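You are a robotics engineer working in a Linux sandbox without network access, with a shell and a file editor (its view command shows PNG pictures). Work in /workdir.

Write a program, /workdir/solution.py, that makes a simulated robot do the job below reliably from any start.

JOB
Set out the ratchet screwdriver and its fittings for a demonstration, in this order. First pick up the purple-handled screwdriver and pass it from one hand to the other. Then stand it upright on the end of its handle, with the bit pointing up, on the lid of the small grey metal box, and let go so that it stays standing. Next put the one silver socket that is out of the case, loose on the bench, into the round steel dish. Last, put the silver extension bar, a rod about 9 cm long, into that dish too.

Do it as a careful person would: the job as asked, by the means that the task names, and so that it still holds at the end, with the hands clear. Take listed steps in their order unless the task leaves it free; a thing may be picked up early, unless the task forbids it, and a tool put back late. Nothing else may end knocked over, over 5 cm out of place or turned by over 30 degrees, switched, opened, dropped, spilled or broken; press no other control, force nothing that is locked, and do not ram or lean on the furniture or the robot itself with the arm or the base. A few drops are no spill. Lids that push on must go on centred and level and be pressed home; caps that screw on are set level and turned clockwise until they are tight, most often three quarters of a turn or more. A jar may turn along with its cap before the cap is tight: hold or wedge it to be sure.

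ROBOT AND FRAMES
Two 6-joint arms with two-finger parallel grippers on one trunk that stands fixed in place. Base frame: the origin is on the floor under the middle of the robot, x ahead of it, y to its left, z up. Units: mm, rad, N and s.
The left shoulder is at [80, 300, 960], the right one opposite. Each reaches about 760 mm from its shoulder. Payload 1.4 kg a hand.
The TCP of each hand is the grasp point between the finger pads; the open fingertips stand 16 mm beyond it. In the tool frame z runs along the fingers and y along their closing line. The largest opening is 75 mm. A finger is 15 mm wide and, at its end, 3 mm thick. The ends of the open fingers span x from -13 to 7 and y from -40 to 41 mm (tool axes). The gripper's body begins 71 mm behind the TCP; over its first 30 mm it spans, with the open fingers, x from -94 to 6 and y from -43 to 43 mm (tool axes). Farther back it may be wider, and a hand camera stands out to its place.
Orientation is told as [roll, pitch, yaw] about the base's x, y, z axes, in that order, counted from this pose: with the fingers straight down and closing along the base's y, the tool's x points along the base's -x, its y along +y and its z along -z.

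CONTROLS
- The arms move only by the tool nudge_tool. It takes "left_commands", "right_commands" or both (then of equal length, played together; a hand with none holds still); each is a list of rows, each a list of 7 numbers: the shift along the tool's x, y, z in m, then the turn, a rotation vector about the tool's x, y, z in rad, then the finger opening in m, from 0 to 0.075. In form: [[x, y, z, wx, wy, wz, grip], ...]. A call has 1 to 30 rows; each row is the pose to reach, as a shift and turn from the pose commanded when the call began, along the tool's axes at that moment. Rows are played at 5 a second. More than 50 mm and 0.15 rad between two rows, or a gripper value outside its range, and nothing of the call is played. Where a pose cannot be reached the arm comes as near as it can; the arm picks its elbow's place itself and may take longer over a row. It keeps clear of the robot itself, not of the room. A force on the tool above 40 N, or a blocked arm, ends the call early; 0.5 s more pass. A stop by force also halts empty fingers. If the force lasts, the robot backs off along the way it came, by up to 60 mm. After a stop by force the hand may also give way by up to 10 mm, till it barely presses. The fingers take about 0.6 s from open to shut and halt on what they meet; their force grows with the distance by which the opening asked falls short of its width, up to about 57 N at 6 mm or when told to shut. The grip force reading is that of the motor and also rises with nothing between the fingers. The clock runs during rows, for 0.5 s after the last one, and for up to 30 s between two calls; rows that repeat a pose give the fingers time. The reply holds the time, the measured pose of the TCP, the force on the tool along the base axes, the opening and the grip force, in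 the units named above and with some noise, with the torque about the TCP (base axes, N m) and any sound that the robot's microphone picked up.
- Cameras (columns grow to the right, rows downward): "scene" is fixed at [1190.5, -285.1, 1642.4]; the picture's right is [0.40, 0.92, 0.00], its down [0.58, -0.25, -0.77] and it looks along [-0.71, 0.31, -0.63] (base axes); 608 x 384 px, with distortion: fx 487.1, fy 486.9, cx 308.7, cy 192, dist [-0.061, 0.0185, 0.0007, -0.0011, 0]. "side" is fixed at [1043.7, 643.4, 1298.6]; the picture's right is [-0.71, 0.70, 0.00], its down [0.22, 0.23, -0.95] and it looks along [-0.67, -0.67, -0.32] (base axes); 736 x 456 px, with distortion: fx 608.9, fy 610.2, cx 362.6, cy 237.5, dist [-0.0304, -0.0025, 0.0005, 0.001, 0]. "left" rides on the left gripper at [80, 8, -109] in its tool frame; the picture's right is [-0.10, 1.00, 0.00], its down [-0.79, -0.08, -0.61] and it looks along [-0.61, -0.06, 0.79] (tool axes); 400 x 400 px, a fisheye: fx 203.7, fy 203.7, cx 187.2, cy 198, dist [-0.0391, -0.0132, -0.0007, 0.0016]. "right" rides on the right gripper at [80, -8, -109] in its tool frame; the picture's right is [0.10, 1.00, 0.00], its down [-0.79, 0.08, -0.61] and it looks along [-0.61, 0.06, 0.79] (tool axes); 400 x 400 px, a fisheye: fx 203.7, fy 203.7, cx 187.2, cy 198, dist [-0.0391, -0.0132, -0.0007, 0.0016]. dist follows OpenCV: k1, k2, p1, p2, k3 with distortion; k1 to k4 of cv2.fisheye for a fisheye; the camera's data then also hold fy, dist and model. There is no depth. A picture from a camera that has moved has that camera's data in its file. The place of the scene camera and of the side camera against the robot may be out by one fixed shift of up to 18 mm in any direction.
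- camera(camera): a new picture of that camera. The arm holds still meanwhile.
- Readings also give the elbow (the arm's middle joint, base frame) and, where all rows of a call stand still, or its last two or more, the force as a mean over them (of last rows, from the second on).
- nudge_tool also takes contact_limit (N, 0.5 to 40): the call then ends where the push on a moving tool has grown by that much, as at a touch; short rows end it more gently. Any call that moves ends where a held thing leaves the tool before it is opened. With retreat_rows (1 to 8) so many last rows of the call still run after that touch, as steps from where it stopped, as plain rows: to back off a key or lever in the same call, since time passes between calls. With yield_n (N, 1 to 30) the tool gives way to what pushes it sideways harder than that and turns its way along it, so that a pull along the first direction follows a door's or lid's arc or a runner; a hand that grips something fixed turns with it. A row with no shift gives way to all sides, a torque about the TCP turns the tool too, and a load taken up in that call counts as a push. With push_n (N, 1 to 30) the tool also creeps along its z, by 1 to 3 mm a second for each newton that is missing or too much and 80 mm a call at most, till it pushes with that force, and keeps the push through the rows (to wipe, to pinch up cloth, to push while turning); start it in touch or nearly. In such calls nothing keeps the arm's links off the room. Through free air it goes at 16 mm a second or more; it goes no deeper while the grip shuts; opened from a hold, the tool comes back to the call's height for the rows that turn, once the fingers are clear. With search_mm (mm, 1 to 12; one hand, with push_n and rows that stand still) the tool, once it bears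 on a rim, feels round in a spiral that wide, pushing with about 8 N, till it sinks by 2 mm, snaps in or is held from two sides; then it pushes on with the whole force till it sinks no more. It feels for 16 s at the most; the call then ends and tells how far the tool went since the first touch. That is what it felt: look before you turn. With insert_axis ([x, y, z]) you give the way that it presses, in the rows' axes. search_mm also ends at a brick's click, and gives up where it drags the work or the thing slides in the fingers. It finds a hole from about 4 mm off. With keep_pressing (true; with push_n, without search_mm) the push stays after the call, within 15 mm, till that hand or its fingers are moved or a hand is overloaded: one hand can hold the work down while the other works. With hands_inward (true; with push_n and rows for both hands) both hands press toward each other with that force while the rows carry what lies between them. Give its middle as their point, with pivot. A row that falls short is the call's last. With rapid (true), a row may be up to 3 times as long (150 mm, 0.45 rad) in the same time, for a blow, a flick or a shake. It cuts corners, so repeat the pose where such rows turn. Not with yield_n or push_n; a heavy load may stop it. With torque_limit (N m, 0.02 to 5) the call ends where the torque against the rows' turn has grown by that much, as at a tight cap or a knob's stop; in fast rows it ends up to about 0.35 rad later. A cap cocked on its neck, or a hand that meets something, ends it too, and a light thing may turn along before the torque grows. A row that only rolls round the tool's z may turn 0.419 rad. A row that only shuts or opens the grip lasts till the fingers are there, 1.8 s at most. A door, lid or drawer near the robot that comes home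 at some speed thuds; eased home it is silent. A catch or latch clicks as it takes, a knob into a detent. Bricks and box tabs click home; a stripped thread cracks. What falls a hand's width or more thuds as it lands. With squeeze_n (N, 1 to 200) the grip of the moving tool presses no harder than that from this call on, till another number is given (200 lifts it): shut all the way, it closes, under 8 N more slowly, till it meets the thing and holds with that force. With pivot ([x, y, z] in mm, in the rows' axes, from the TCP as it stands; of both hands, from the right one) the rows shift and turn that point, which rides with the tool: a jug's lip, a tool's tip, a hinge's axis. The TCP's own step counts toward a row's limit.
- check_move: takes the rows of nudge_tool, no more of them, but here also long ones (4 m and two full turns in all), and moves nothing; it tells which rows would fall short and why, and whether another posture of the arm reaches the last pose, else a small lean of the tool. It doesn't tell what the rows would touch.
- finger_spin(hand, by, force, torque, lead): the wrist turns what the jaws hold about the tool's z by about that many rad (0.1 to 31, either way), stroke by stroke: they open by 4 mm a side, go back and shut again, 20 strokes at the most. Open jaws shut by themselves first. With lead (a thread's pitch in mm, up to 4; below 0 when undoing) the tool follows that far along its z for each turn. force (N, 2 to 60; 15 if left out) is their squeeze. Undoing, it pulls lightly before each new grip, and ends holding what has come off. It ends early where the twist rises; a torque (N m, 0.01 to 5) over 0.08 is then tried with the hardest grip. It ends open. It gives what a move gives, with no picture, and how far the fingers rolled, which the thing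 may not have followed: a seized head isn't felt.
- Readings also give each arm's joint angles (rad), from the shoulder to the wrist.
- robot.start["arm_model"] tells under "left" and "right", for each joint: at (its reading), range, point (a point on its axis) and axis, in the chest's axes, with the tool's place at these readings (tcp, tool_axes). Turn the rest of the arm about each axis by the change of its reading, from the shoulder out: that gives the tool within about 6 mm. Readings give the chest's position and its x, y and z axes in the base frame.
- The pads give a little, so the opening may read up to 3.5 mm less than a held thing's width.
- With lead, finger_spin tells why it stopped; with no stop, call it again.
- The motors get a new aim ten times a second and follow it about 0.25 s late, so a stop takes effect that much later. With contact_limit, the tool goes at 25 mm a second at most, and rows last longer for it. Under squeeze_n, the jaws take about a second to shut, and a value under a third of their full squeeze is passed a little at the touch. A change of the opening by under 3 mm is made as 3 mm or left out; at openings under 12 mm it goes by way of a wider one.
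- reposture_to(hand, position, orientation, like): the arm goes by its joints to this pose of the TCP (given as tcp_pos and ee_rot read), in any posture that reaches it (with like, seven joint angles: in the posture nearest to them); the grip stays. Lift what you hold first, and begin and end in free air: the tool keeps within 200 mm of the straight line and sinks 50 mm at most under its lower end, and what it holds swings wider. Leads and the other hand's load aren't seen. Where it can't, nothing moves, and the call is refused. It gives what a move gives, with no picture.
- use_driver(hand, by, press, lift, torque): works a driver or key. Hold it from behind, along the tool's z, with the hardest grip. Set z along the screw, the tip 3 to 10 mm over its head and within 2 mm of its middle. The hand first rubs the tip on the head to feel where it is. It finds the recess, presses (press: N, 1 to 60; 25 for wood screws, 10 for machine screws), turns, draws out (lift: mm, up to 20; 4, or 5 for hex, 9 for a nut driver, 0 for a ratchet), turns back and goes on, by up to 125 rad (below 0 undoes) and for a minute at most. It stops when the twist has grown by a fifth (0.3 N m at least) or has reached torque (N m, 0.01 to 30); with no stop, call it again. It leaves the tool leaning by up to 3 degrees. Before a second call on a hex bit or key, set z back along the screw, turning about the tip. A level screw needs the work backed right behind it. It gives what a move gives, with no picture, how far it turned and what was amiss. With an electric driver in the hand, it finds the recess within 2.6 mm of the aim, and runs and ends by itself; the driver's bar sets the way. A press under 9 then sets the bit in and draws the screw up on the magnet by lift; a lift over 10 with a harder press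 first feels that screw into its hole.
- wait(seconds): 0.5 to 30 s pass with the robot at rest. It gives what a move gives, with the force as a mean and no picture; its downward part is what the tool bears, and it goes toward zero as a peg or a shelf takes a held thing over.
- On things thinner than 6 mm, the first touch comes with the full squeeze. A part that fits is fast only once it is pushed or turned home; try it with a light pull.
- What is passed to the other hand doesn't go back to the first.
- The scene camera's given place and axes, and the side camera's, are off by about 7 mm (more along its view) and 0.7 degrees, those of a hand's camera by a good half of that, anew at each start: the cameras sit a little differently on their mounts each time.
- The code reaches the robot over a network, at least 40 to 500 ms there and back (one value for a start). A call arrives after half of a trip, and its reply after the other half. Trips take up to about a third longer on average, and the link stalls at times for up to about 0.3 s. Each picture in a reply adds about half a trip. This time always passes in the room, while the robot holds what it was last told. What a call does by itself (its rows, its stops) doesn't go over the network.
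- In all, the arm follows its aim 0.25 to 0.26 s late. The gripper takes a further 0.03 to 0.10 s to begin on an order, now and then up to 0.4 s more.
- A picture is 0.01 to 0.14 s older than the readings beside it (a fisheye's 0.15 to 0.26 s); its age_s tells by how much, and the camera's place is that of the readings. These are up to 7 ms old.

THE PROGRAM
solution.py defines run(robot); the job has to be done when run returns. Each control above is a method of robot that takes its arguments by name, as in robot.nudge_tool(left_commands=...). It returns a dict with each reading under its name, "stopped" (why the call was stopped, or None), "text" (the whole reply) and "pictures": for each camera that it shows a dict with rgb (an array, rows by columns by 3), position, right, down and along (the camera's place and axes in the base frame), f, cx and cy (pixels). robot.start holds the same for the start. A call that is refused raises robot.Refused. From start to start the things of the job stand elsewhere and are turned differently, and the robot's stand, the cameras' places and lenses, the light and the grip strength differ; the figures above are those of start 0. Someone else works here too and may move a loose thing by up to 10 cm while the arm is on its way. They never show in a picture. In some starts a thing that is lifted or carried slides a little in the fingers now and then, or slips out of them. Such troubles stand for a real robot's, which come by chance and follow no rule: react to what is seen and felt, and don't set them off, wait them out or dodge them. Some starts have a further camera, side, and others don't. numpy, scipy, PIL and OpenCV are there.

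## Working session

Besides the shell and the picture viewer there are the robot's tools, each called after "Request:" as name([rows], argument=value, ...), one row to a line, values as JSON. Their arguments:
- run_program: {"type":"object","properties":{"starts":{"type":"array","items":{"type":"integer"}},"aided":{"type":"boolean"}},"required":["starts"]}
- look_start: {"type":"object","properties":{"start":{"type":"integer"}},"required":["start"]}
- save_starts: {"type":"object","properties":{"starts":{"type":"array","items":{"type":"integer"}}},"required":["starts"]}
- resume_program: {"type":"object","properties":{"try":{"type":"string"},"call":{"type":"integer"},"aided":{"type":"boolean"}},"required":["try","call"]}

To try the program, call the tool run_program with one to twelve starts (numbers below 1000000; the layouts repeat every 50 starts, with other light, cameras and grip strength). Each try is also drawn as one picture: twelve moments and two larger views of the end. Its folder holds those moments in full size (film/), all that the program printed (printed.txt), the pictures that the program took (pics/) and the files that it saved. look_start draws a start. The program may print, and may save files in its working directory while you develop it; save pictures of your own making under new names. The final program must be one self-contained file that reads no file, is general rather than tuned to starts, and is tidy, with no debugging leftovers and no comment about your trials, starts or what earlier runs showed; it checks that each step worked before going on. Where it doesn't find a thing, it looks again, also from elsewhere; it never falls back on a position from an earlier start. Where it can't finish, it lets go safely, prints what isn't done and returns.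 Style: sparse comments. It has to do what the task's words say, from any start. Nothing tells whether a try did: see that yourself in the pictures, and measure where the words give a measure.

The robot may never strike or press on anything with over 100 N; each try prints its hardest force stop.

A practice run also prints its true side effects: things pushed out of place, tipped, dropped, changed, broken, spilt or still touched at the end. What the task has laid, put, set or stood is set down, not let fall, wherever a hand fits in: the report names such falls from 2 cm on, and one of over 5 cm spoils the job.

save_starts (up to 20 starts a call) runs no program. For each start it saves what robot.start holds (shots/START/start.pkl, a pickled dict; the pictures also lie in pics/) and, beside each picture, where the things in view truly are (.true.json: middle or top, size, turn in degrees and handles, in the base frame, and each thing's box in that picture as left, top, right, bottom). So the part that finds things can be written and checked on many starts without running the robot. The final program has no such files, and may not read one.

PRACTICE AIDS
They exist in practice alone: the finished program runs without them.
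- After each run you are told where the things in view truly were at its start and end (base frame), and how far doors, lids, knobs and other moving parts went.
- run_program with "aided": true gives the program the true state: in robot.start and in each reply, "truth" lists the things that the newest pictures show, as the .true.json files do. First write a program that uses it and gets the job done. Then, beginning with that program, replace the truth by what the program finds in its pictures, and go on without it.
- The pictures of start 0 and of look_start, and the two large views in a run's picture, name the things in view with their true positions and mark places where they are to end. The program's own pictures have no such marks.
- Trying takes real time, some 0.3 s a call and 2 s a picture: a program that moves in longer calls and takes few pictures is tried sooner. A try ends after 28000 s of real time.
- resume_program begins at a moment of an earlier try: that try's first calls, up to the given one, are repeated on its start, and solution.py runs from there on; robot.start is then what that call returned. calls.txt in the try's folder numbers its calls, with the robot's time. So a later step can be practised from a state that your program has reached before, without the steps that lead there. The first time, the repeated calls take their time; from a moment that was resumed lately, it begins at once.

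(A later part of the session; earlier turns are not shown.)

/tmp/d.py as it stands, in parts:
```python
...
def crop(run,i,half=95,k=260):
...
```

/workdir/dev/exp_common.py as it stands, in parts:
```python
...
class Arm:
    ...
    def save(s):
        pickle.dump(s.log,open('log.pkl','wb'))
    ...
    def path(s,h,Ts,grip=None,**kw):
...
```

Request:
run_program(starts=[40,41,42,43,44,45,46,47,48,49])

```text
start 40: the program ran to its end; ended at 318 s after 192 calls; force stops 0; side effects: none; picture: runs/049_start40/film.png
truly, at the start (base frame, mm): ratchet screwdriver middle [552.0, -400.0, 916.0], turned -90.0 degrees; box cover plate middle [580.0, 100.0, 941.0], turned -90.0 degrees; thirteen millimetre socket middle [474.0, -38.0, 912.0], turned -91.0 degrees; steel parts dish middle [748.0, 147.0, 921.0], turned -179.0 degrees; extension bar middle [724.0, -119.0, 906.0], turned -90.0 degrees; front cover screw middle [552.0, 148.0, 941.0], turned -90.0 degrees; die-cast box middle [580.0, 100.0, 920.0], turned -90.0 degrees; ratchet collar middle [613.0, -400.0, 917.0], turned to -0.0 degrees (shut -24.0, open 24.0); back cover screw middle [608.0, 52.0, 941.0], turned -90.0 degrees; magnetic bit holder middle [660.0, -400.0, 919.0], turned to -0.0 degrees (shut 0.0, open 360.0); cross-head bit middle [706.0, -400.0, 920.0], turned -90.0 degrees
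truly, at the end (base frame, mm): ratchet screwdriver middle [582.0, 98.0, 997.0], turned -5.0 degrees; box cover plate middle [580.0, 100.0, 941.0], turned -90.0 degrees; thirteen millimetre socket middle [747.0, 188.0, 926.0], turned -69.0 degrees; steel parts dish middle [748.0, 146.0, 921.0], turned 180.0 degrees; extension bar middle [751.0, 131.0, 920.0], turned -115.0 degrees; front cover screw middle [552.0, 148.0, 941.0], turned -90.0 degrees; ratchet collar middle [582.0, 98.0, 1057.0], turned to 0.0 degrees (shut -24.0, open 24.0); magnetic bit holder middle [582.0, 98.0, 1105.0], turned to 0.0 degrees (shut 0.0, open 360.0); cross-head bit middle [582.0, 98.0, 1151.0], turned -5.0 degrees; die-cast box middle [580.0, 100.0, 920.0], turned -90.0 degrees; back cover screw middle [608.0, 52.0, 941.0], turned -90.0 degrees
truly, parts that move: ratchet collar turns from -24 (shut) to 24 (open) degrees: -0 at the start, -0 to -0 on the way, 0 at the end; magnetic bit holder turns from 0 (shut) to 360 (open) degrees: -0 at the start, -0 to -0 on the way, 0 at the end; clear bit cover turns from 0 (shut) to 200 (open) degrees: 200 at the start, 200 to 200 on the way, 200 at the end; purple case lid turns from 0 (shut) to 191 (open) degrees: 190.6 at the start, 190.6 to 190.6 on the way, 190.6 at the end
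Done.

start 41: the program ran to its end; ended at 346 s after 160 calls; force stops 0; side effects: none; picture: runs/049_start41/film.png
truly, at the start (base frame, mm): ratchet screwdriver middle [452.0, -300.0, 916.0], turned -90.0 degrees; box cover plate middle [480.0, 200.0, 941.0], turned -90.0 degrees; thirteen millimetre socket middle [472.0, 24.0, 912.0], turned -134.0 degrees; steel parts dish middle [713.0, 208.0, 921.0], turned 123.0 degrees; extension bar middle [624.0, -19.0, 906.0], turned -90.0 degrees; die-cast box middle [480.0, 200.0, 920.0], turned -90.0 degrees; ratchet collar middle [513.0, -300.0, 917.0], turned to -0.0 degrees (shut -24.0, open 24.0); back cover screw middle [508.0, 152.0, 941.0], turned -90.0 degrees; magnetic bit holder middle [560.0, -300.0, 919.0], turned to -0.0 degrees (shut 0.0, open 360.0); cross-head bit middle [606.0, -300.0, 920.0], turned -90.0 degrees
truly, at the end (base frame, mm): ratchet screwdriver middle [481.0, 198.0, 997.0], turned 0.0 degrees; box cover plate middle [480.0, 200.0, 941.0], turned -90.0 degrees; thirteen millimetre socket middle [730.0, 247.0, 926.0], turned -114.0 degrees; steel parts dish middle [713.0, 208.0, 921.0], turned 123.0 degrees; extension bar middle [714.0, 215.0, 920.0], turned -113.0 degrees; magnetic bit holder middle [481.0, 198.0, 1105.0], turned to -0.0 degrees (shut 0.0, open 360.0); ratchet collar middle [481.0, 198.0, 1057.0], turned to -0.0 degrees (shut -24.0, open 24.0); cross-head bit middle [481.0, 198.0, 1151.0], turned 0.0 degrees; die-cast box middle [480.0, 200.0, 920.0], turned -90.0 degrees
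truly, parts that move: ratchet collar turns from -24 (shut) to 24 (open) degrees: -0 at the start, -0 to -0 on the way, -0 at the end; magnetic bit holder turns from 0 (shut) to 360 (open) degrees: -0 at the start, -0 to -0 on the way, -0 at the end; clear bit cover turns from 0 (shut) to 200 (open) degrees: 200 at the start, 200 to 200 on the way, 200 at the end; purple case lid turns from 0 (shut) to 191 (open) degrees: 190.6 at the start, 190.6 to 190.6 on the way, 190.6 at the end
Done.

start 42: the program ran to its end; ended at 295 s after 171 calls; force stops 0; side effects: none; picture: runs/049_start42/film.png
truly, at the start (base frame, mm): ratchet screwdriver middle [402.0, -300.0, 916.0], turned -90.0 degrees; box cover plate middle [430.0, 200.0, 941.0], turned -90.0 degrees; thirteen millimetre socket middle [466.0, -50.0, 912.0], turned -80.0 degrees; steel parts dish middle [732.0, 158.0, 921.0], turned -160.0 degrees; extension bar middle [574.0, -19.0, 906.0], turned -90.0 degrees; front cover screw middle [402.0, 248.0, 941.0], turned -90.0 degrees; die-cast box middle [430.0, 200.0, 920.0], turned -90.0 degrees; back cover screw middle [458.0, 152.0, 941.0], turned -90.0 degrees; ratchet collar middle [463.0, -300.0, 917.0], turned to -0.0 degrees (shut -24.0, open 24.0); magnetic bit holder middle [510.0, -300.0, 919.0], turned to -0.0 degrees (shut 0.0, open 360.0); cross-head bit middle [556.0, -300.0, 920.0], turned -90.0 degrees
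truly, at the end (base frame, mm): ratchet screwdriver middle [433.0, 199.0, 997.0], turned -30.0 degrees; box cover plate middle [430.0, 200.0, 941.0], turned -90.0 degrees; thirteen millimetre socket middle [726.0, 193.0, 926.0], turned -74.0 degrees; steel parts dish middle [732.0, 158.0, 921.0], turned -160.0 degrees; extension bar middle [751.0, 143.0, 920.0], turned 113.0 degrees; magnetic bit holder middle [433.0, 199.0, 1105.0], turned to 0.0 degrees (shut 0.0, open 360.0); ratchet collar middle [433.0, 199.0, 1057.0], turned to 0.0 degrees (shut -24.0, open 24.0); cross-head bit middle [433.0, 199.0, 1151.0], turned -30.0 degrees; front cover screw middle [402.0, 248.0, 941.0], turned -90.0 degrees; die-cast box middle [430.0, 200.0, 920.0], turned -90.0 degrees; back cover screw middle [458.0, 152.0, 941.0], turned -90.0 degrees
truly, parts that move: ratchet collar turns from -24 (shut) to 24 (open) degrees: -0 at the start, -0 to -0 on the way, 0 at the end; magnetic bit holder turns from 0 (shut) to 360 (open) degrees: -0 at the start, -0 to -0 on the way, 0 at the end; clear bit cover turns from 0 (shut) to 200 (open) degrees: 200 at the start, 200 to 200 on the way, 200 at the end; purple case lid turns from 0 (shut) to 191 (open) degrees: 190.6 at the start, 190.6 to 190.6 on the way, 190.6 at the end; shaft clip slides from 0 (shut) to 2 (open) mm: -0 at the start, -0 to -0 on the way, -0 at the end
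Trouble: the socket is seen to lie elsewhere.
Done.

start 43: the program ran to its end; ended at 437 s after 257 calls; force stops 0; side effects: none; picture: runs/049_start43/film.png
truly, at the start (base frame, mm): ratchet screwdriver middle [452.0, -350.0, 916.0], turned -90.0 degrees; box cover plate middle [480.0, 150.0, 941.0], turned -90.0 degrees; thirteen millimetre socket middle [435.0, -1.0, 912.0], turned -177.0 degrees; steel parts dish middle [744.0, 145.0, 921.0], turned -101.0 degrees; extension bar middle [624.0, -69.0, 906.0], turned -90.0 degrees; front cover screw middle [452.0, 198.0, 941.0], turned -90.0 degrees; die-cast box middle [480.0, 150.0, 920.0], turned -90.0 degrees; ratchet collar middle [513.0, -350.0, 917.0], turned to -0.0 degrees (shut -24.0, open 24.0); back cover screw middle [508.0, 102.0, 941.0], turned -90.0 degrees; magnetic bit holder middle [560.0, -350.0, 919.0], turned to -0.0 degrees (shut 0.0, open 360.0); cross-head bit middle [606.0, -350.0, 920.0], turned -90.0 degrees
truly, at the end (base frame, mm): ratchet screwdriver middle [481.0, 148.0, 997.0], turned -2.0 degrees; box cover plate middle [480.0, 150.0, 941.0], turned -90.0 degrees; thirteen millimetre socket middle [732.0, 182.0, 926.0], turned -168.0 degrees; steel parts dish middle [744.0, 145.0, 921.0], turned -101.0 degrees; extension bar middle [736.0, 123.0, 920.0], turned 67.0 degrees; magnetic bit holder middle [481.0, 148.0, 1105.0], turned to -0.0 degrees (shut 0.0, open 360.0); front cover screw middle [452.0, 198.0, 941.0], turned -90.0 degrees; ratchet collar middle [481.0, 148.0, 1057.0], turned to -0.0 degrees (shut -24.0, open 24.0); cross-head bit middle [481.0, 148.0, 1151.0], turned -2.0 degrees; die-cast box middle [480.0, 150.0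, 920.0], turned -90.0 degrees; back cover screw middle [508.0, 102.0, 941.0], turned -90.0 degrees
truly, parts that move: ratchet collar turns from -24 (shut) to 24 (open) degrees: -0 at the start, -0 to -0 on the way, -0 at the end; magnetic bit holder turns from 0 (shut) to 360 (open) degrees: -0 at the start, -0 to -0 on the way, -0 at the end; clear bit cover turns from 0 (shut) to 200 (open) degrees: 200 at the start, 200 to 200 on the way, 200 at the end; purple case lid turns from 0 (shut) to 191 (open) degrees: 190.6 at the start, 190.6 to 190.6 on the way, 190.6 at the end
Trouble: the bar is seen to lie elsewhere.
Trouble: the bar has left the left hand.
Done.

start 44: the program ran to its end; ended at 256 s after 158 calls; force stops 0; side effects: none; picture: runs/049_start44/film.png
truly, at the start (base frame, mm): ratchet screwdriver middle [452.0, -400.0, 916.0], turned -90.0 degrees; box cover plate middle [480.0, 100.0, 941.0], turned -90.0 degrees; thirteen millimetre socket middle [542.0, -60.0, 912.0], turned 143.0 degrees; steel parts dish middle [705.0, 41.0, 921.0], turned 61.0 degrees; extension bar middle [624.0, -119.0, 906.0], turned -90.0 degrees; front cover screw middle [452.0, 148.0, 941.0], turned -90.0 degrees; ratchet collar middle [513.0, -400.0, 917.0], turned to -0.0 degrees (shut -24.0, open 24.0); die-cast box middle [480.0, 100.0, 920.0], turned -90.0 degrees; magnetic bit holder middle [560.0, -400.0, 919.0], turned to -0.0 degrees (shut 0.0, open 360.0); back cover screw middle [508.0, 52.0, 941.0], turned -90.0 degrees; cross-head bit middle [606.0, -400.0, 920.0], turned -90.0 degrees
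truly, at the end (base frame, mm): ratchet screwdriver middle [481.0, 99.0, 997.0], turned 3.0 degrees; box cover plate middle [480.0, 100.0, 941.0], turned -90.0 degrees; thirteen millimetre socket middle [702.0, 79.0, 926.0], turned 125.0 degrees; steel parts dish middle [704.0, 41.0, 921.0], turned 59.0 degrees; extension bar middle [705.0, 23.0, 920.0], turned -60.0 degrees; magnetic bit holder middle [481.0, 99.0, 1105.0], turned to -0.0 degrees (shut 0.0, open 360.0); ratchet collar middle [481.0, 99.0, 1057.0], turned to -0.0 degrees (shut -24.0, open 24.0); cross-head bit middle [481.0, 99.0, 1151.0], turned 3.0 degrees; die-cast box middle [480.0, 100.0, 920.0], turned -90.0 degrees
truly, parts that move: ratchet collar turns from -24 (shut) to 24 (open) degrees: -0 at the start, -0 to -0 on the way, -0 at the end; magnetic bit holder turns from 0 (shut) to 360 (open) degrees: -0 at the start, -0 to -0 on the way, -0 at the end; clear bit cover turns from 0 (shut) to 200 (open) degrees: 200 at the start, 200 to 200 on the way, 200 at the end; purple case lid turns from 0 (shut) to 191 (open) degrees: 190.6 at the start, 190.6 to 190.6 on the way, 190.6 at the end
Done.

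start 45: the program ran to its end; ended at 402 s after 210 calls; force stops 0; side effects: none; picture: runs/049_start45/film.png
truly, at the start (base frame, mm): ratchet screwdriver middle [452.0, -300.0, 916.0], turned -90.0 degrees; box cover plate middle [480.0, 200.0, 941.0], turned -90.0 degrees; thirteen millimetre socket middle [408.0, 58.0, 912.0], turned -153.0 degrees; steel parts dish middle [661.0, 158.0, 921.0], turned -121.0 degrees; extension bar middle [624.0, -19.0, 906.0], turned -90.0 degrees; front cover screw middle [452.0, 248.0, 941.0], turned -90.0 degrees; die-cast box middle [480.0, 200.0, 920.0], turned -90.0 degrees; ratchet collar middle [513.0, -300.0, 917.0], turned to -0.0 degrees (shut -24.0, open 24.0); back cover screw middle [508.0, 152.0, 941.0], turned -90.0 degrees; magnetic bit holder middle [560.0, -300.0, 919.0], turned to -0.0 degrees (shut 0.0, open 360.0)
truly, at the end (base frame, mm): ratchet screwdriver middle [481.0, 199.0, 997.0], turned -1.0 degrees; box cover plate middle [480.0, 200.0, 941.0], turned -90.0 degrees; thirteen millimetre socket middle [644.0, 133.0, 926.0], turned -103.0 degrees; steel parts dish middle [661.0, 158.0, 921.0], turned -121.0 degrees; extension bar middle [673.0, 151.0, 920.0], turned -154.0 degrees; magnetic bit holder middle [481.0, 199.0, 1105.0], turned to -0.0 degrees (shut 0.0, open 360.0); ratchet collar middle [481.0, 199.0, 1057.0], turned to -0.0 degrees (shut -24.0, open 24.0); cross-head bit middle [481.0, 199.0, 1151.0], turned -1.0 degrees; front cover screw middle [452.0, 248.0, 941.0], turned -90.0 degrees; die-cast box middle [480.0, 200.0, 920.0], turned -90.0 degrees; back cover screw middle [508.0, 152.0, 941.0], turned -90.0 degrees
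truly, parts that move: ratchet collar turns from -24 (shut) to 24 (open) degrees: -0 at the start, -0 to -0 on the way, -0 at the end; magnetic bit holder turns from 0 (shut) to 360 (open) degrees: -0 at the start, -0 to -0 on the way, -0 at the end; clear bit cover turns from 0 (shut) to 200 (open) degrees: 200 at the start, 200 to 200 on the way, 200 at the end; purple case lid turns from 0 (shut) to 191 (open) degrees: 190.6 at the start, 190.6 to 190.6 on the way, 190.6 at the end
Trouble: the socket is seen to lie elsewhere.
Trouble: the bar has left the left hand.
Done.

start 46: the program ran to its end; ended at 277 s after 162 calls; force stops 0; side effects: none; picture: runs/049_start46/film.png
truly, at the start (base frame, mm): ratchet screwdriver middle [452.0, -300.0, 916.0], turned -90.0 degrees; box cover plate middle [480.0, 200.0, 941.0], turned -90.0 degrees; thirteen millimetre socket middle [409.0, 88.0, 912.0], turned 0.0 degrees; steel parts dish middle [683.0, 219.0, 921.0], turned -84.0 degrees; extension bar middle [624.0, -19.0, 906.0], turned -90.0 degrees; front cover screw middle [452.0, 248.0, 941.0], turned -90.0 degrees; die-cast box middle [480.0, 200.0, 920.0], turned -90.0 degrees; ratchet collar middle [513.0, -300.0, 917.0], turned to -0.0 degrees (shut -24.0, open 24.0); magnetic bit holder middle [560.0, -300.0, 919.0], turned to -0.0 degrees (shut 0.0, open 360.0); back cover screw middle [508.0, 152.0, 941.0], turned -90.0 degrees; cross-head bit middle [606.0, -300.0, 920.0], turned -90.0 degrees
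truly, at the end (base frame, mm): ratchet screwdriver middle [479.0, 198.0, 997.0], turned -4.0 degrees; box cover plate middle [480.0, 200.0, 941.0], turned -90.0 degrees; thirteen millimetre socket middle [703.0, 256.0, 926.0], turned 27.0 degrees; steel parts dish middle [683.0, 219.0, 921.0], turned -84.0 degrees; extension bar middle [702.0, 227.0, 920.0], turned -112.0 degrees; magnetic bit holder middle [479.0, 198.0, 1105.0], turned to -0.0 degrees (shut 0.0, open 360.0); ratchet collar middle [479.0, 198.0, 1057.0], turned to -0.0 degrees (shut -24.0, open 24.0); front cover screw middle [452.0, 248.0, 941.0], turned -90.0 degrees; cross-head bit middle [479.0, 198.0, 1151.0], turned -4.0 degrees; die-cast box middle [480.0, 200.0, 920.0], turned -90.0 degrees; back cover screw middle [508.0, 152.0, 941.0], turned -90.0 degrees
truly, parts that move: ratchet collar turns from -24 (shut) to 24 (open) degrees: -0 at the start, -0 to -0 on the way, -0 at the end; magnetic bit holder turns from 0 (shut) to 360 (open) degrees: -0 at the start, -0 to -0 on the way, -0 at the end; clear bit cover turns from 0 (shut) to 200 (open) degrees: 200 at the start, 200 to 200 on the way, 200 at the end; purple case lid turns from 0 (shut) to 191 (open) degrees: 190.6 at the start, 190.6 to 190.6 on the way, 190.6 at the end
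Done.

start 47: the program ran to its end; ended at 361 s after 174 calls; force stops 0; side effects: none; picture: runs/049_start47/film.png
truly, at the start (base frame, mm): ratchet screwdriver middle [452.0, -300.0, 916.0], turned -90.0 degrees; box cover plate middle [480.0, 200.0, 941.0], turned -90.0 degrees; thirteen millimetre socket middle [453.0, -4.0, 912.0], turned -141.0 degrees; steel parts dish middle [672.0, 112.0, 921.0], turned -89.0 degrees; extension bar middle [624.0, -19.0, 906.0], turned -90.0 degrees; front cover screw middle [452.0, 248.0, 941.0], turned -90.0 degrees; die-cast box middle [480.0, 200.0, 920.0], turned -90.0 degrees; ratchet collar middle [513.0, -300.0, 917.0], turned to -0.0 degrees (shut -24.0, open 24.0); back cover screw middle [508.0, 152.0, 941.0], turned -90.0 degrees; magnetic bit holder middle [560.0, -300.0, 919.0], turned to -0.0 degrees (shut 0.0, open 360.0); cross-head bit middle [606.0, -300.0, 920.0], turned -90.0 degrees
truly, at the end (base frame, mm): ratchet screwdriver middle [481.0, 200.0, 997.0], turned -7.0 degrees; box cover plate middle [480.0, 200.0, 941.0], turned -90.0 degrees; thirteen millimetre socket middle [677.0, 69.0, 926.0], turned -106.0 degrees; steel parts dish middle [672.0, 112.0, 921.0], turned -89.0 degrees; extension bar middle [669.0, 105.0, 920.0], turned 98.0 degrees; magnetic bit holder middle [481.0, 200.0, 1105.0], turned to -0.0 degrees (shut 0.0, open 360.0); ratchet collar middle [481.0, 200.0, 1057.0], turned to 0.0 degrees (shut -24.0, open 24.0); cross-head bit middle [481.0, 200.0, 1151.0], turned -7.0 degrees; front cover screw middle [452.0, 248.0, 941.0], turned -90.0 degrees; die-cast box middle [480.0, 200.0, 920.0], turned -90.0 degrees; back cover screw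 middle [508.0, 152.0, 941.0], turned -90.0 degrees
truly, parts that move: ratchet collar turns from -24 (shut) to 24 (open) degrees: -0 at the start, -0 to -0 on the way, 0 at the end; magnetic bit holder turns from 0 (shut) to 360 (open) degrees: -0 at the start, -0 to -0 on the way, -0 at the end; clear bit cover turns from 0 (shut) to 200 (open) degrees: 200 at the start, 200 to 200 on the way, 200 at the end; purple case lid turns from 0 (shut) to 191 (open) degrees: 190.6 at the start, 190.6 to 190.6 on the way, 190.6 at the end
Trouble: the bar is seen to lie elsewhere.
Done.

start 48: the program ran to its end; ended at 319 s after 185 calls; force stops 0; side effects: none; picture: runs/049_start48/film.png
truly, at the start (base frame, mm): ratchet screwdriver middle [452.0, -300.0, 916.0], turned -90.0 degrees; box cover plate middle [480.0, 200.0, 941.0], turned -90.0 degrees; thirteen millimetre socket middle [451.0, 101.0, 912.0], turned 175.0 degrees; steel parts dish middle [622.0, 169.0, 921.0], turned -3.0 degrees; extension bar middle [624.0, -19.0, 906.0], turned -90.0 degrees; front cover screw middle [452.0, 248.0, 941.0], turned -90.0 degrees; die-cast box middle [480.0, 200.0, 920.0], turned -90.0 degrees; ratchet collar middle [513.0, -300.0, 917.0], turned to -0.0 degrees (shut -24.0, open 24.0); magnetic bit holder middle [560.0, -300.0, 919.0], turned to -0.0 degrees (shut 0.0, open 360.0); back cover screw middle [508.0, 152.0, 941.0], turned -90.0 degrees; cross-head bit middle [606.0, -300.0, 920.0], turned -90.0 degrees
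truly, at the end (base frame, mm): ratchet screwdriver middle [483.0, 199.0, 997.0], turned -5.0 degrees; box cover plate middle [480.0, 200.0, 941.0], turned -90.0 degrees; thirteen millimetre socket middle [616.0, 138.0, 926.0], turned -169.0 degrees; steel parts dish middle [622.0, 169.0, 921.0], turned -3.0 degrees; extension bar middle [644.0, 176.0, 920.0], turned -138.0 degrees; front cover screw middle [452.0, 248.0, 941.0], turned -90.0 degrees; ratchet collar middle [483.0, 199.0, 1057.0], turned to 0.0 degrees (shut -24.0, open 24.0); magnetic bit holder middle [483.0, 199.0, 1105.0], turned to 0.0 degrees (shut 0.0, open 360.0); cross-head bit middle [483.0, 198.0, 1151.0], turned -5.0 degrees; die-cast box middle [480.0, 200.0, 920.0], turned -90.0 degrees; back cover screw middle [508.0, 152.0, 941.0], turned -90.0 degrees
truly, parts that move: ratchet collar turns from -24 (shut) to 24 (open) degrees: -0 at the start, -0 to -0 on the way, 0 at the end; magnetic bit holder turns from 0 (shut) to 360 (open) degrees: -0 at the start, -0 to -0 on the way, 0 at the end; clear bit cover turns from 0 (shut) to 200 (open) degrees: 200 at the start, 200 to 200 on the way, 200 at the end; purple case lid turns from 0 (shut) to 191 (open) degrees: 190.6 at the start, 190.6 to 190.6 on the way, 190.6 at the end
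Trouble: the bar is seen to lie elsewhere.
Done.

start 49: the program ran to its end; ended at 350 s after 196 calls; force stops 0; side effects: none; picture: runs/049_start49/film.png
truly, at the start (base frame, mm): ratchet screwdriver middle [452.0, -300.0, 916.0], turned -90.0 degrees; box cover plate middle [480.0, 200.0, 941.0], turned -90.0 degrees; thirteen millimetre socket middle [571.0, 41.0, 912.0], turned 86.0 degrees; steel parts dish middle [721.0, 215.0, 921.0], turned -109.0 degrees; extension bar middle [624.0, -19.0, 906.0], turned -90.0 degrees; front cover screw middle [452.0, 248.0, 941.0], turned -90.0 degrees; die-cast box middle [480.0, 200.0, 920.0], turned -90.0 degrees; ratchet collar middle [513.0, -300.0, 917.0], turned to -0.0 degrees (shut -24.0, open 24.0); magnetic bit holder middle [560.0, -300.0, 919.0], turned to -0.0 degrees (shut 0.0, open 360.0); back cover screw middle [508.0, 152.0, 941.0], turned -90.0 degrees; cross-head bit middle [606.0, -300.0, 920.0], turned -90.0 degrees
truly, at the end (base frame, mm): ratchet screwdriver middle [478.0, 196.0, 997.0], turned -81.0 degrees; box cover plate middle [480.0, 200.0, 941.0], turned -90.0 degrees; thirteen millimetre socket middle [724.0, 256.0, 926.0], turned 94.0 degrees; steel parts dish middle [721.0, 216.0, 921.0], turned -107.0 degrees; extension bar middle [730.0, 222.0, 920.0], turned -94.0 degrees; magnetic bit holder middle [478.0, 196.0, 1105.0], turned to -0.0 degrees (shut 0.0, open 360.0); ratchet collar middle [478.0, 196.0, 1057.0], turned to 0.0 degrees (shut -24.0, open 24.0); front cover screw middle [452.0, 248.0, 941.0], turned -90.0 degrees; cross-head bit middle [478.0, 196.0, 1151.0], turned -81.0 degrees; die-cast box middle [480.0, 200.0, 920.0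], turned -90.0 degrees; back cover screw middle [508.0, 152.0, 941.0], turned -90.0 degrees
truly, parts that move: ratchet collar turns from -24 (shut) to 24 (open) degrees: -0 at the start, -0 to -0 on the way, 0 at the end; magnetic bit holder turns from 0 (shut) to 360 (open) degrees: -0 at the start, -0 to -0 on the way, -0 at the end; clear bit cover turns from 0 (shut) to 200 (open) degrees: 200 at the start, 200 to 200 on the way, 200 at the end; purple case lid turns from 0 (shut) to 191 (open) degrees: 190.6 at the start, 190.6 to 190.6 on the way, 190.6 at the end
Trouble: the driver has left the right hand.
Done.
```

```bash
cd /workdir && python3 - <<'E'
from PIL import Image, ImageDraw
S=Image.new('RGB',(636*3,400*4))
for i,s in enumerate(range(40,50)):
    im=Image.open(f'runs/049_start{s}/film.png').convert('RGB').crop((0,600,636,1000))
    ImageDraw.Draw(im).text((5,5),str(s),fill=(255,0,0))
    S.paste(im,(636*(i%3),400*(i//3)))
S.save('/tmp/ends.png')
# hand-over: last of the run of left-camera pictures that follow a right-camera picture, before the stand
import glob,os
S=Image.new('RGB',(320*5,320*4))
for i,s in enumerate(range(30,50)):
    d=glob.glob(f'runs/04[79]_start{s}')[0]
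    f=sorted(glob.glob(d+'/pics/*.png')); cams=[os.path.basename(x)[4:-4] for x in f]
    k=next(j for j in range(6,len(f)) if cams[j:j+4]==['left']*4)
    im=Image.open(f[k+2]).convert('RGB').resize((320,320))
    ImageDraw.Draw(im).text((5,5),f'{s} '+os.path.basename(f[k+2]),fill=(255,255,0))
    S.paste(im,(320*(i%5),320*(i//5)))
S.save('/tmp/pass.png')
E
for d in runs/047_start* runs/049_start*; do cmp -s $d/solution.py solution.py || echo "differs $d"; done; md5sum solution.py
```

```text
be8a646d5452709f229cca49eb759b89  solution.py
```

View /tmp/ends.png

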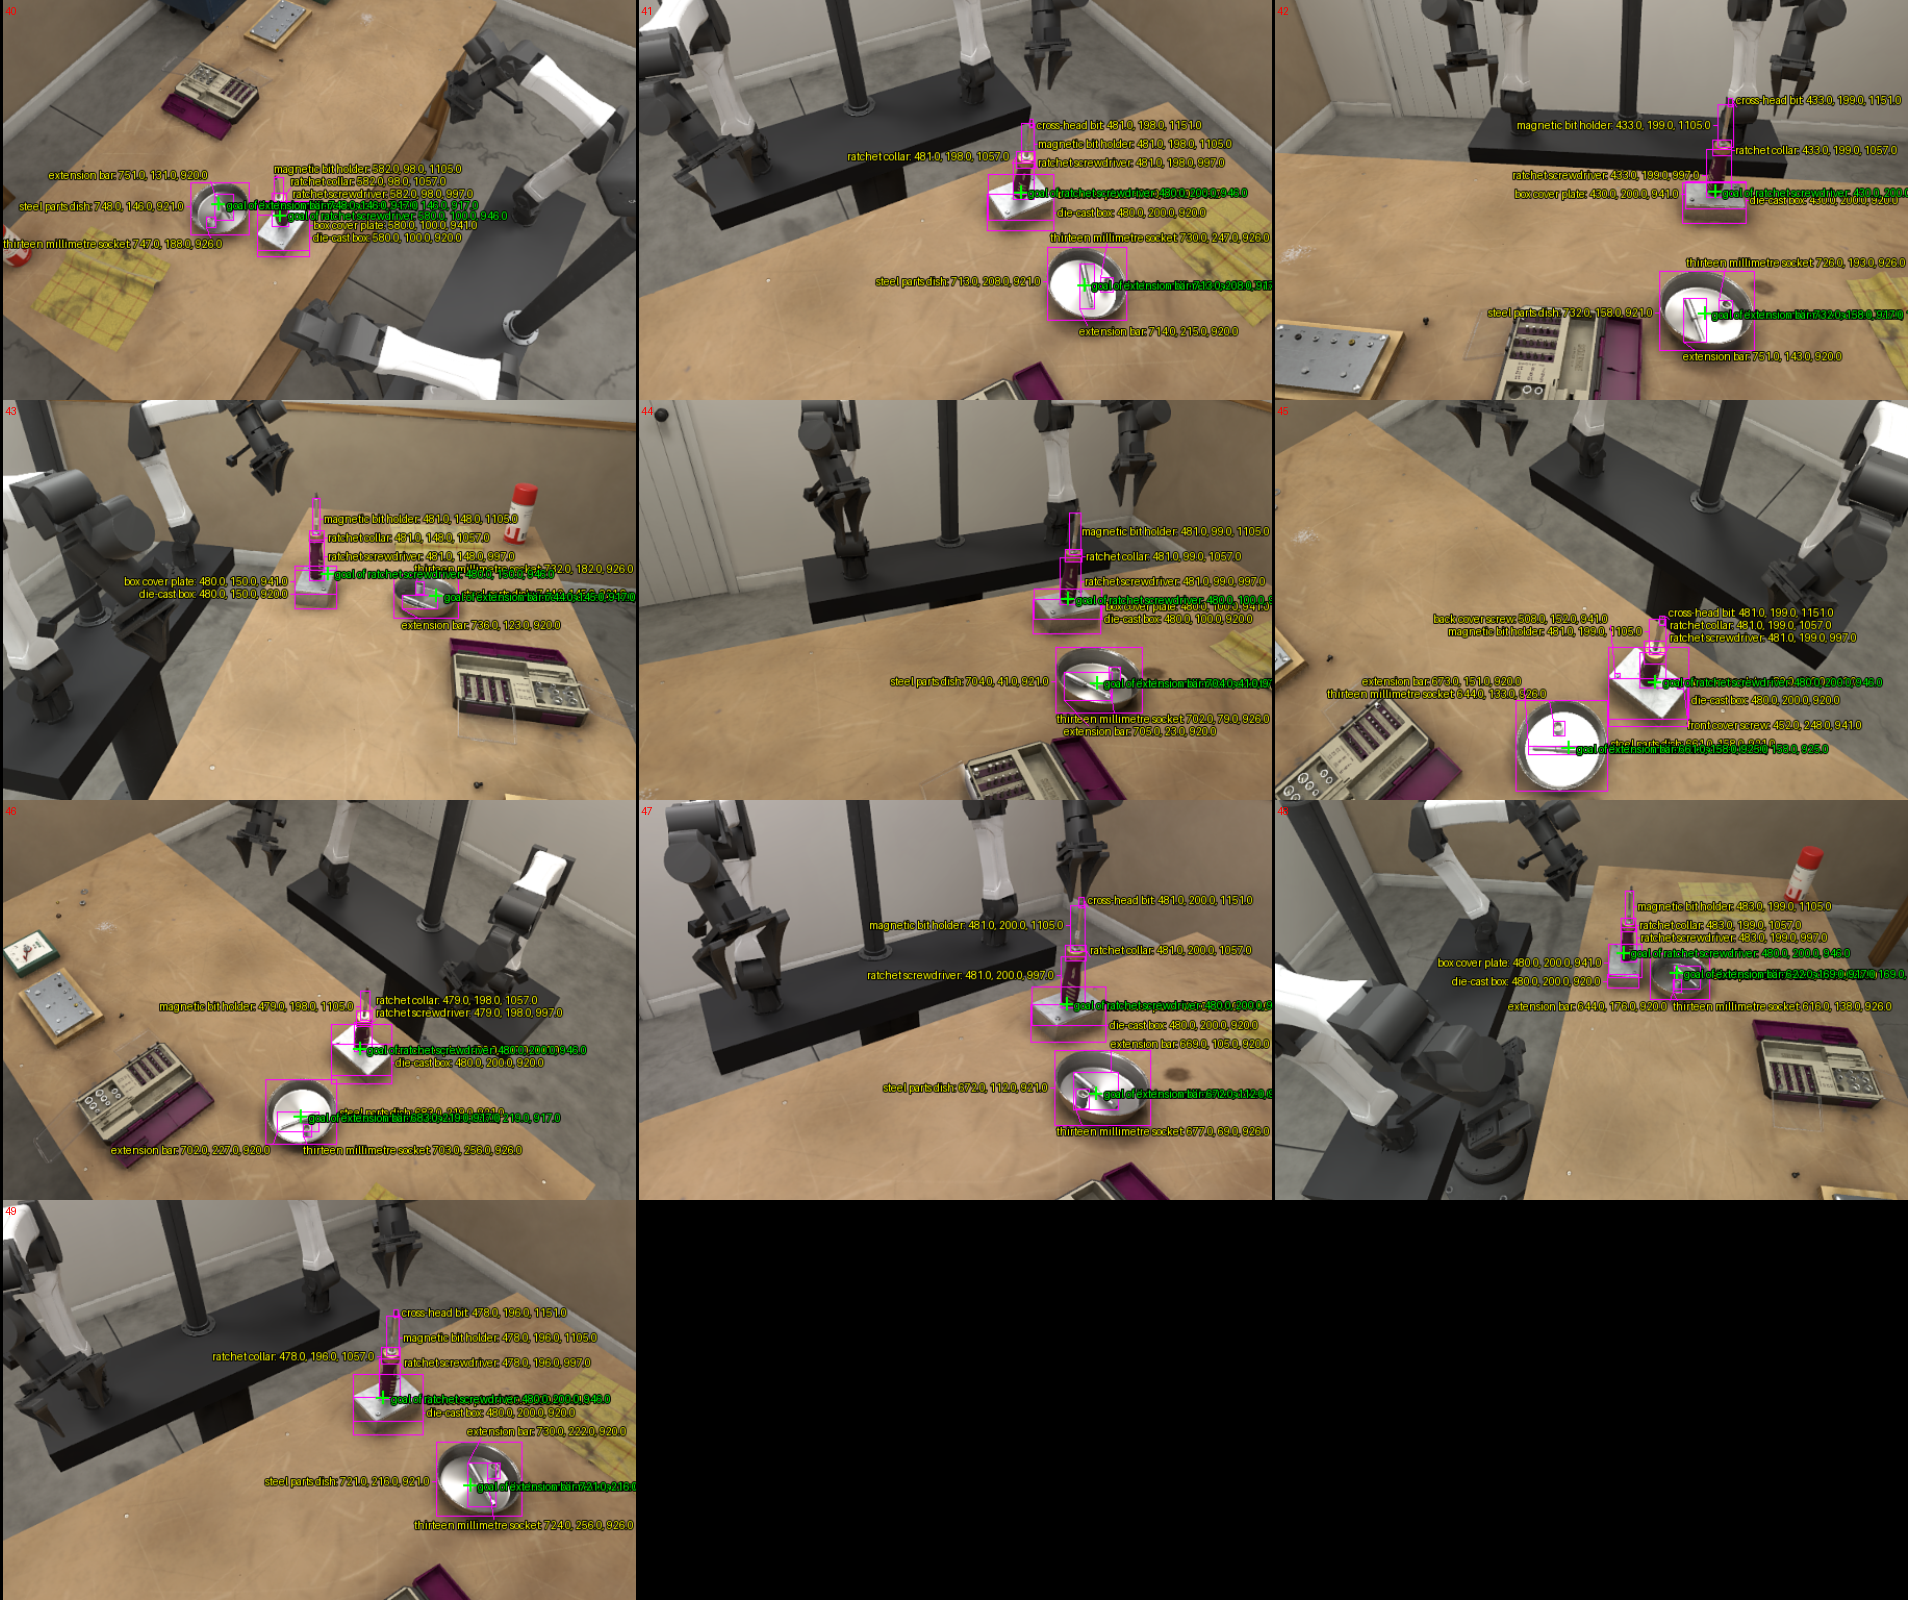

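View /tmp/pass.png

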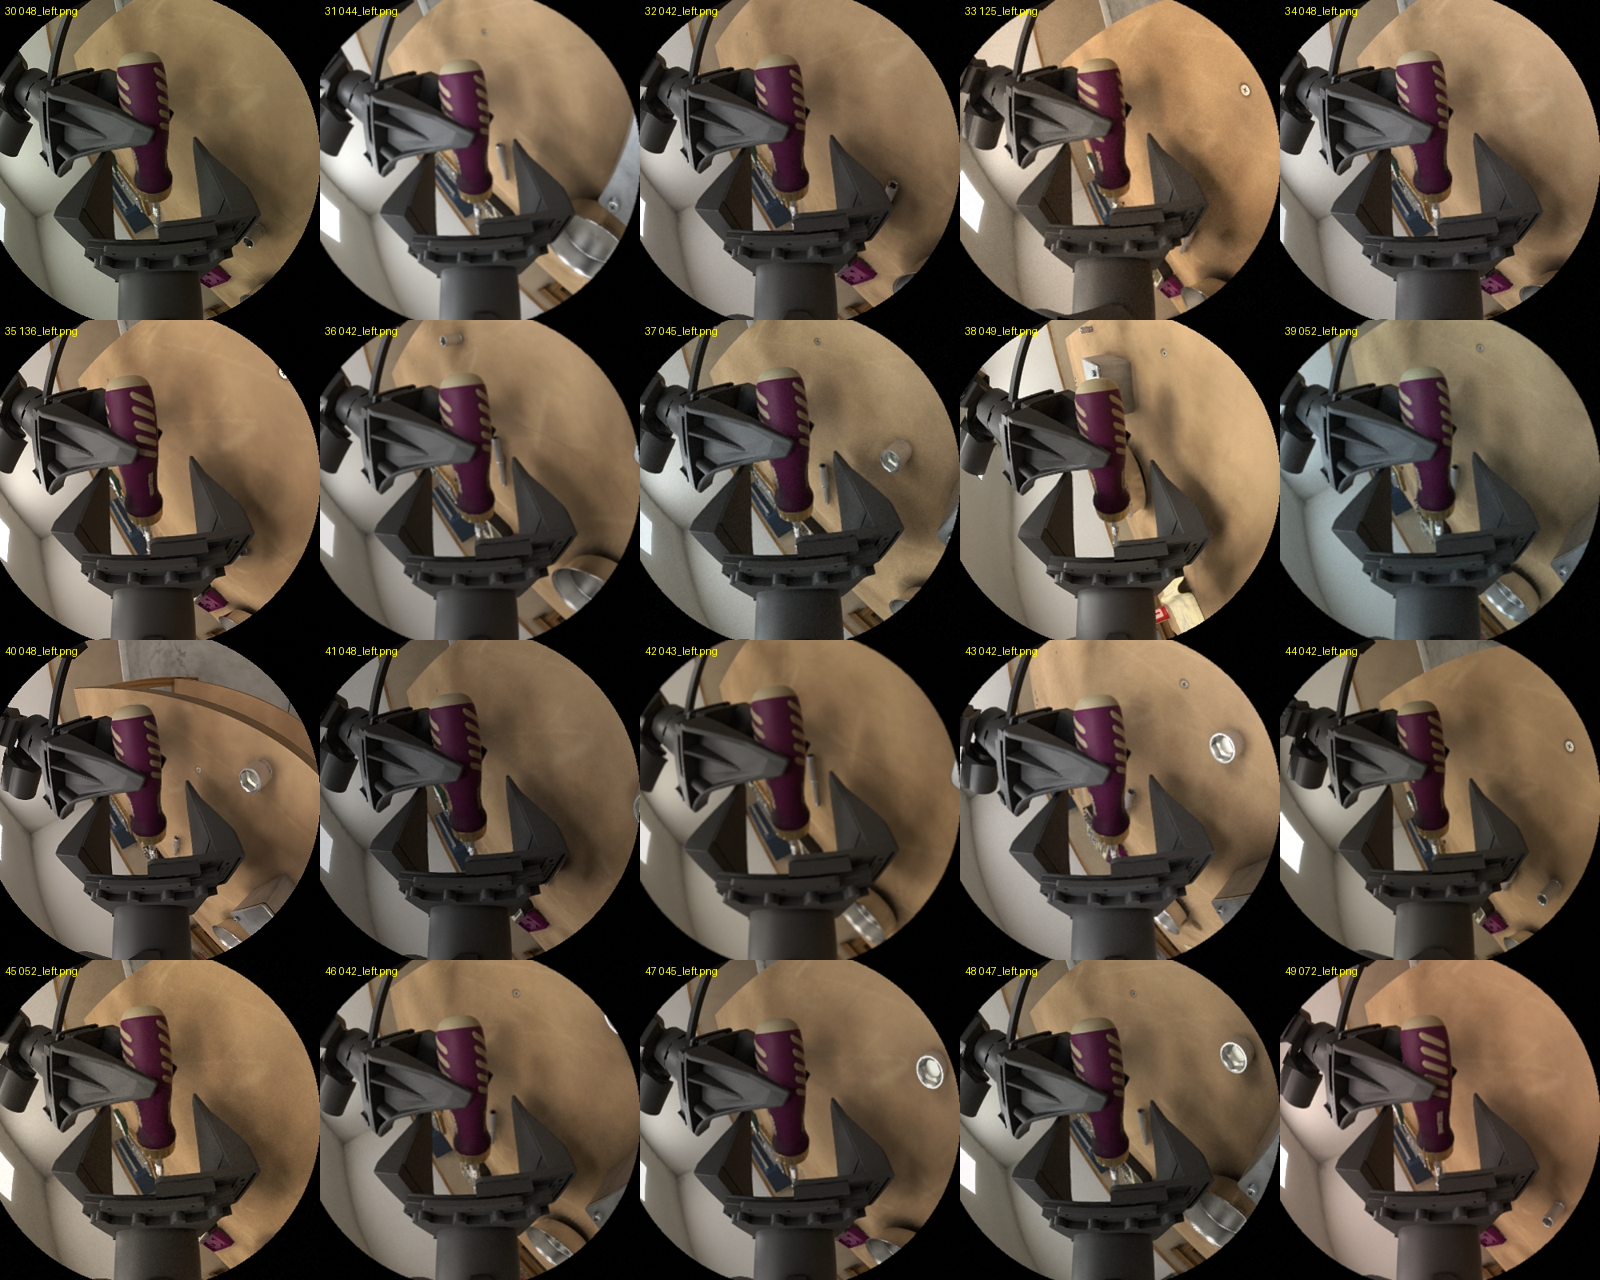

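View /workdir/runs/049_start45/film.png

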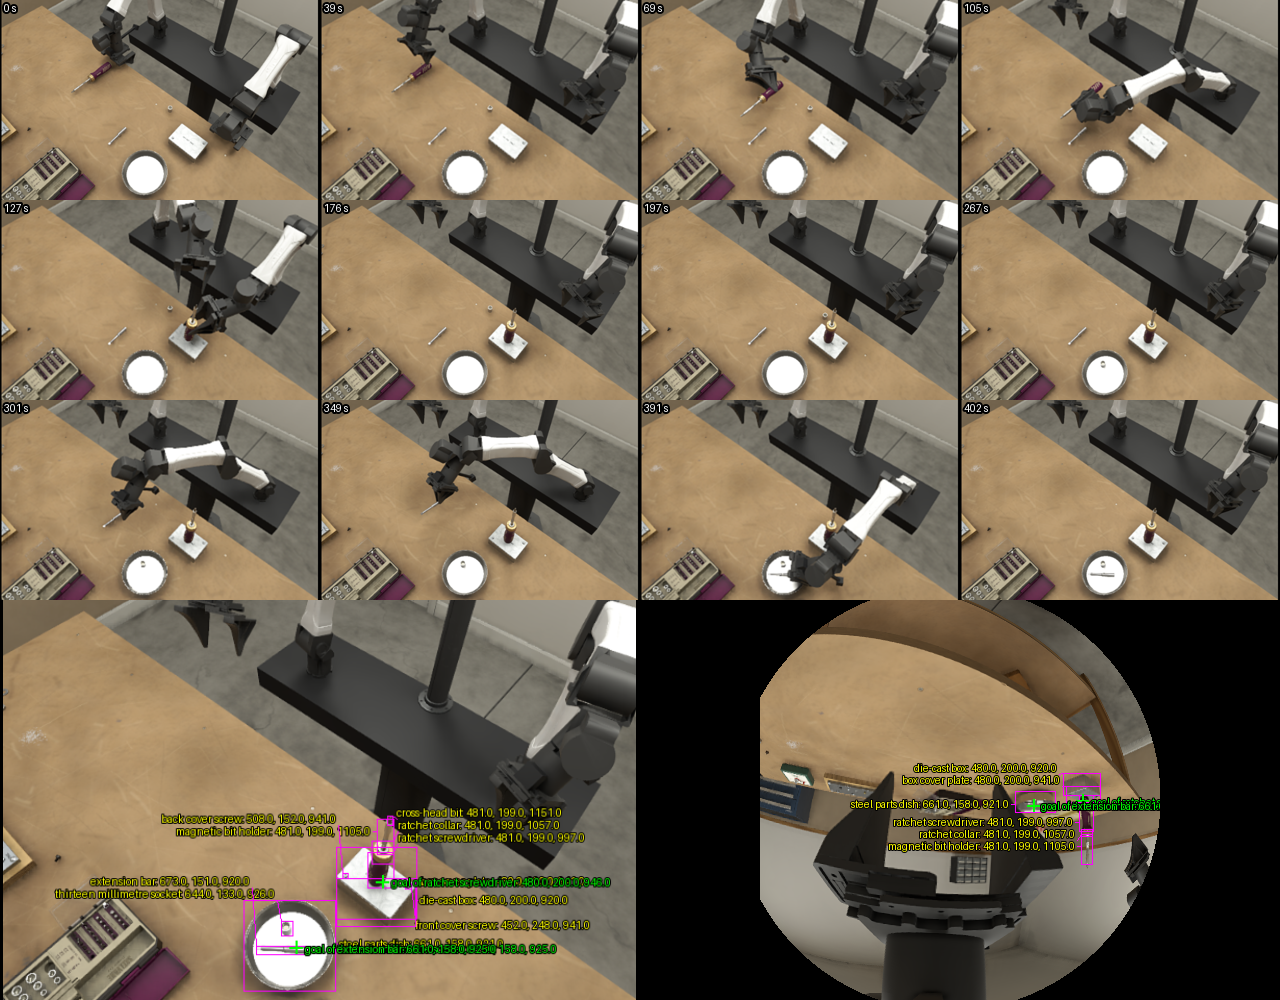

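View /workdir/runs/049_start43/film.png

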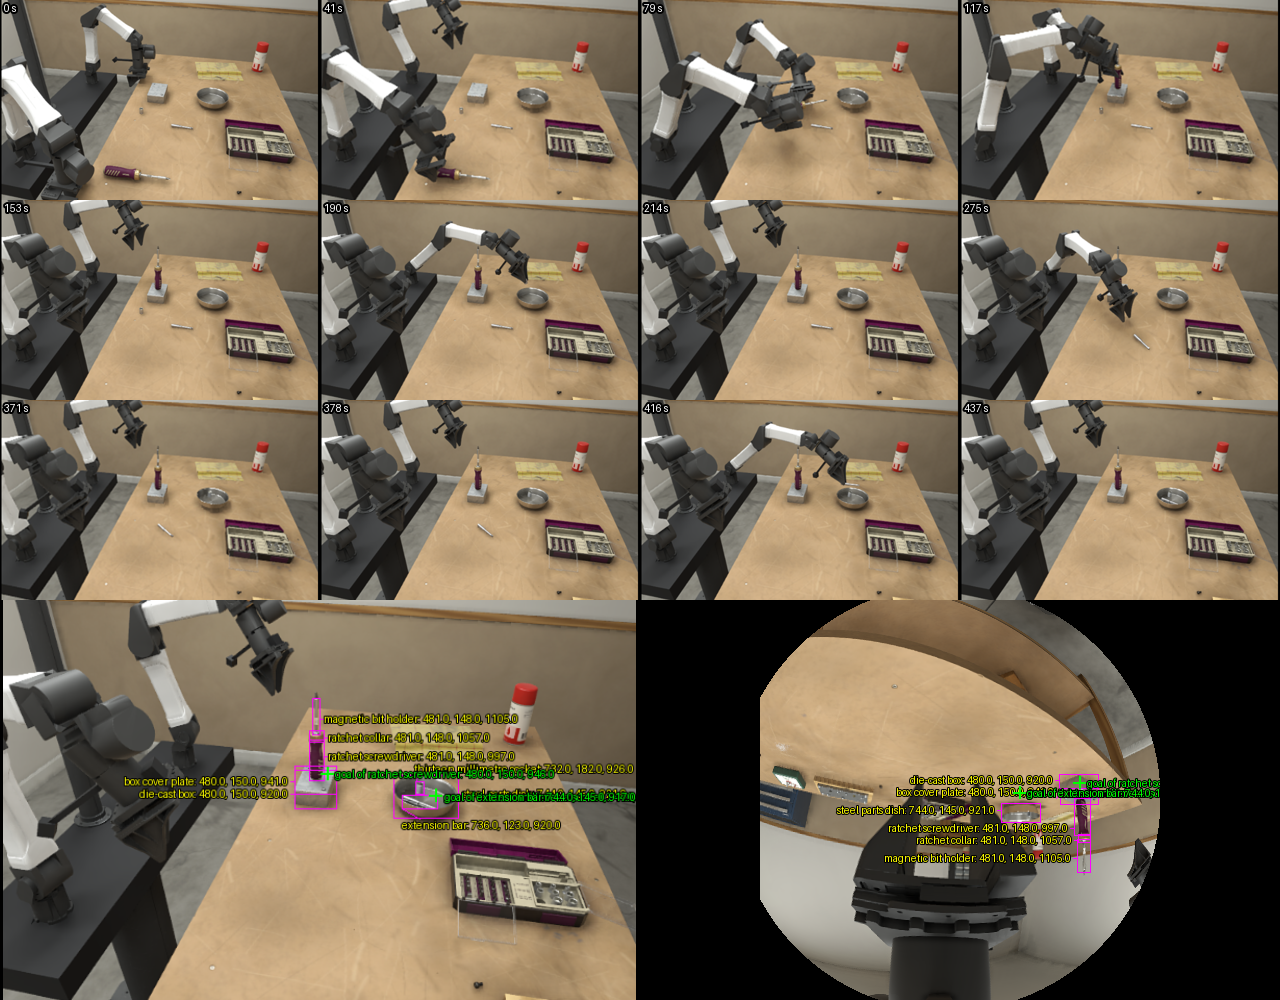

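```bash
cd /workdir && python3 - <<'E'
from PIL import Image, ImageDraw
import glob,os
rows=[('047_start35',(11,40,72,99)),('047_start33',(11,40,64,93))]
f=sorted(glob.glob('runs/049_start49/pics/*_scene.png')); rows.append(('049_start49',[int(os.path.basename(x)[:3]) for x in f[1:5]]))
S=Image.new('RGB',(480*4,310*3))
for r,(d,ns) in enumerate(rows):
    for c,n in enumerate(ns):
        im=Image.open(f'runs/{d}/pics/{n:03d}_scene.png').convert('RGB'); w,h=im.size
        im=im.crop((int(w*.2),int(h*.35),int(w*.8),int(h*.95))).resize((480,310),Image.LANCZOS)
        ImageDraw.Draw(im).text((5,5),f'{d} {n}',fill=(255,255,0)); S.paste(im,(480*c,310*r))
S.save('/tmp/k.png')
E
cmp solution.py dev/final_v1.py && grep -c "" solution.py && grep -n "#" solution.py | cut -c1-150 && grep -n "print(" solution.py
```

```text
1708
20:# ---------------------------------------------------------------- geometry
86:# ---------------------------------------------------------------- arms
93:# The arm's weight bends its joints: a fixed part, and a part for each mm of lever of the hand's centre of mass.
161:# ---------------------------------------------------------------- shapes
164:# Round things as cylinders along their own z: from, to, radius.
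201:# An outline is rows of: point, tangent, direction into the thing, colour expected there.
290:# ---------------------------------------------------------------- pictures
293:# Seen from above: height, half length, half width, corner radius, gap to the plain bench around it.
529:# ---------------------------------------------------------------- what is known
536:# The joints' errors shift the tool little at the arm's home pose.
556:        self.blanks = {name: [] for name in OUTLINES}  # places where a thing seemed to be and was not
557:        self.loose = set()  # things that have been in a hand, and so may be anywhere
786:# ---------------------------------------------------------------- planning
793:# A grasp is: place along the thing's axis, turn about the vertical, lean toward its far end, which end that is,
794:# and turn round the axis. For each use: the usual grasp and the bounds.
1140:# ---------------------------------------------------------------- moving and looking
1270:# ---------------------------------------------------------------- the job
1280:        self.use = None  # what the thing in hand is grasped for
1283:        self.moved, self.missing = set(), set()  # things just seen at a new place, or not found at theirs
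1284:        self.before, self.delivered = {}, set()  # how the dish looked before a thing was picked; things let go in it
1682:                print(f'Trouble: {trouble}.')
1706:        print('Not done: ' + '; '.join(step[0] for step in steps) + '.')
1708:        print('Done.')
```

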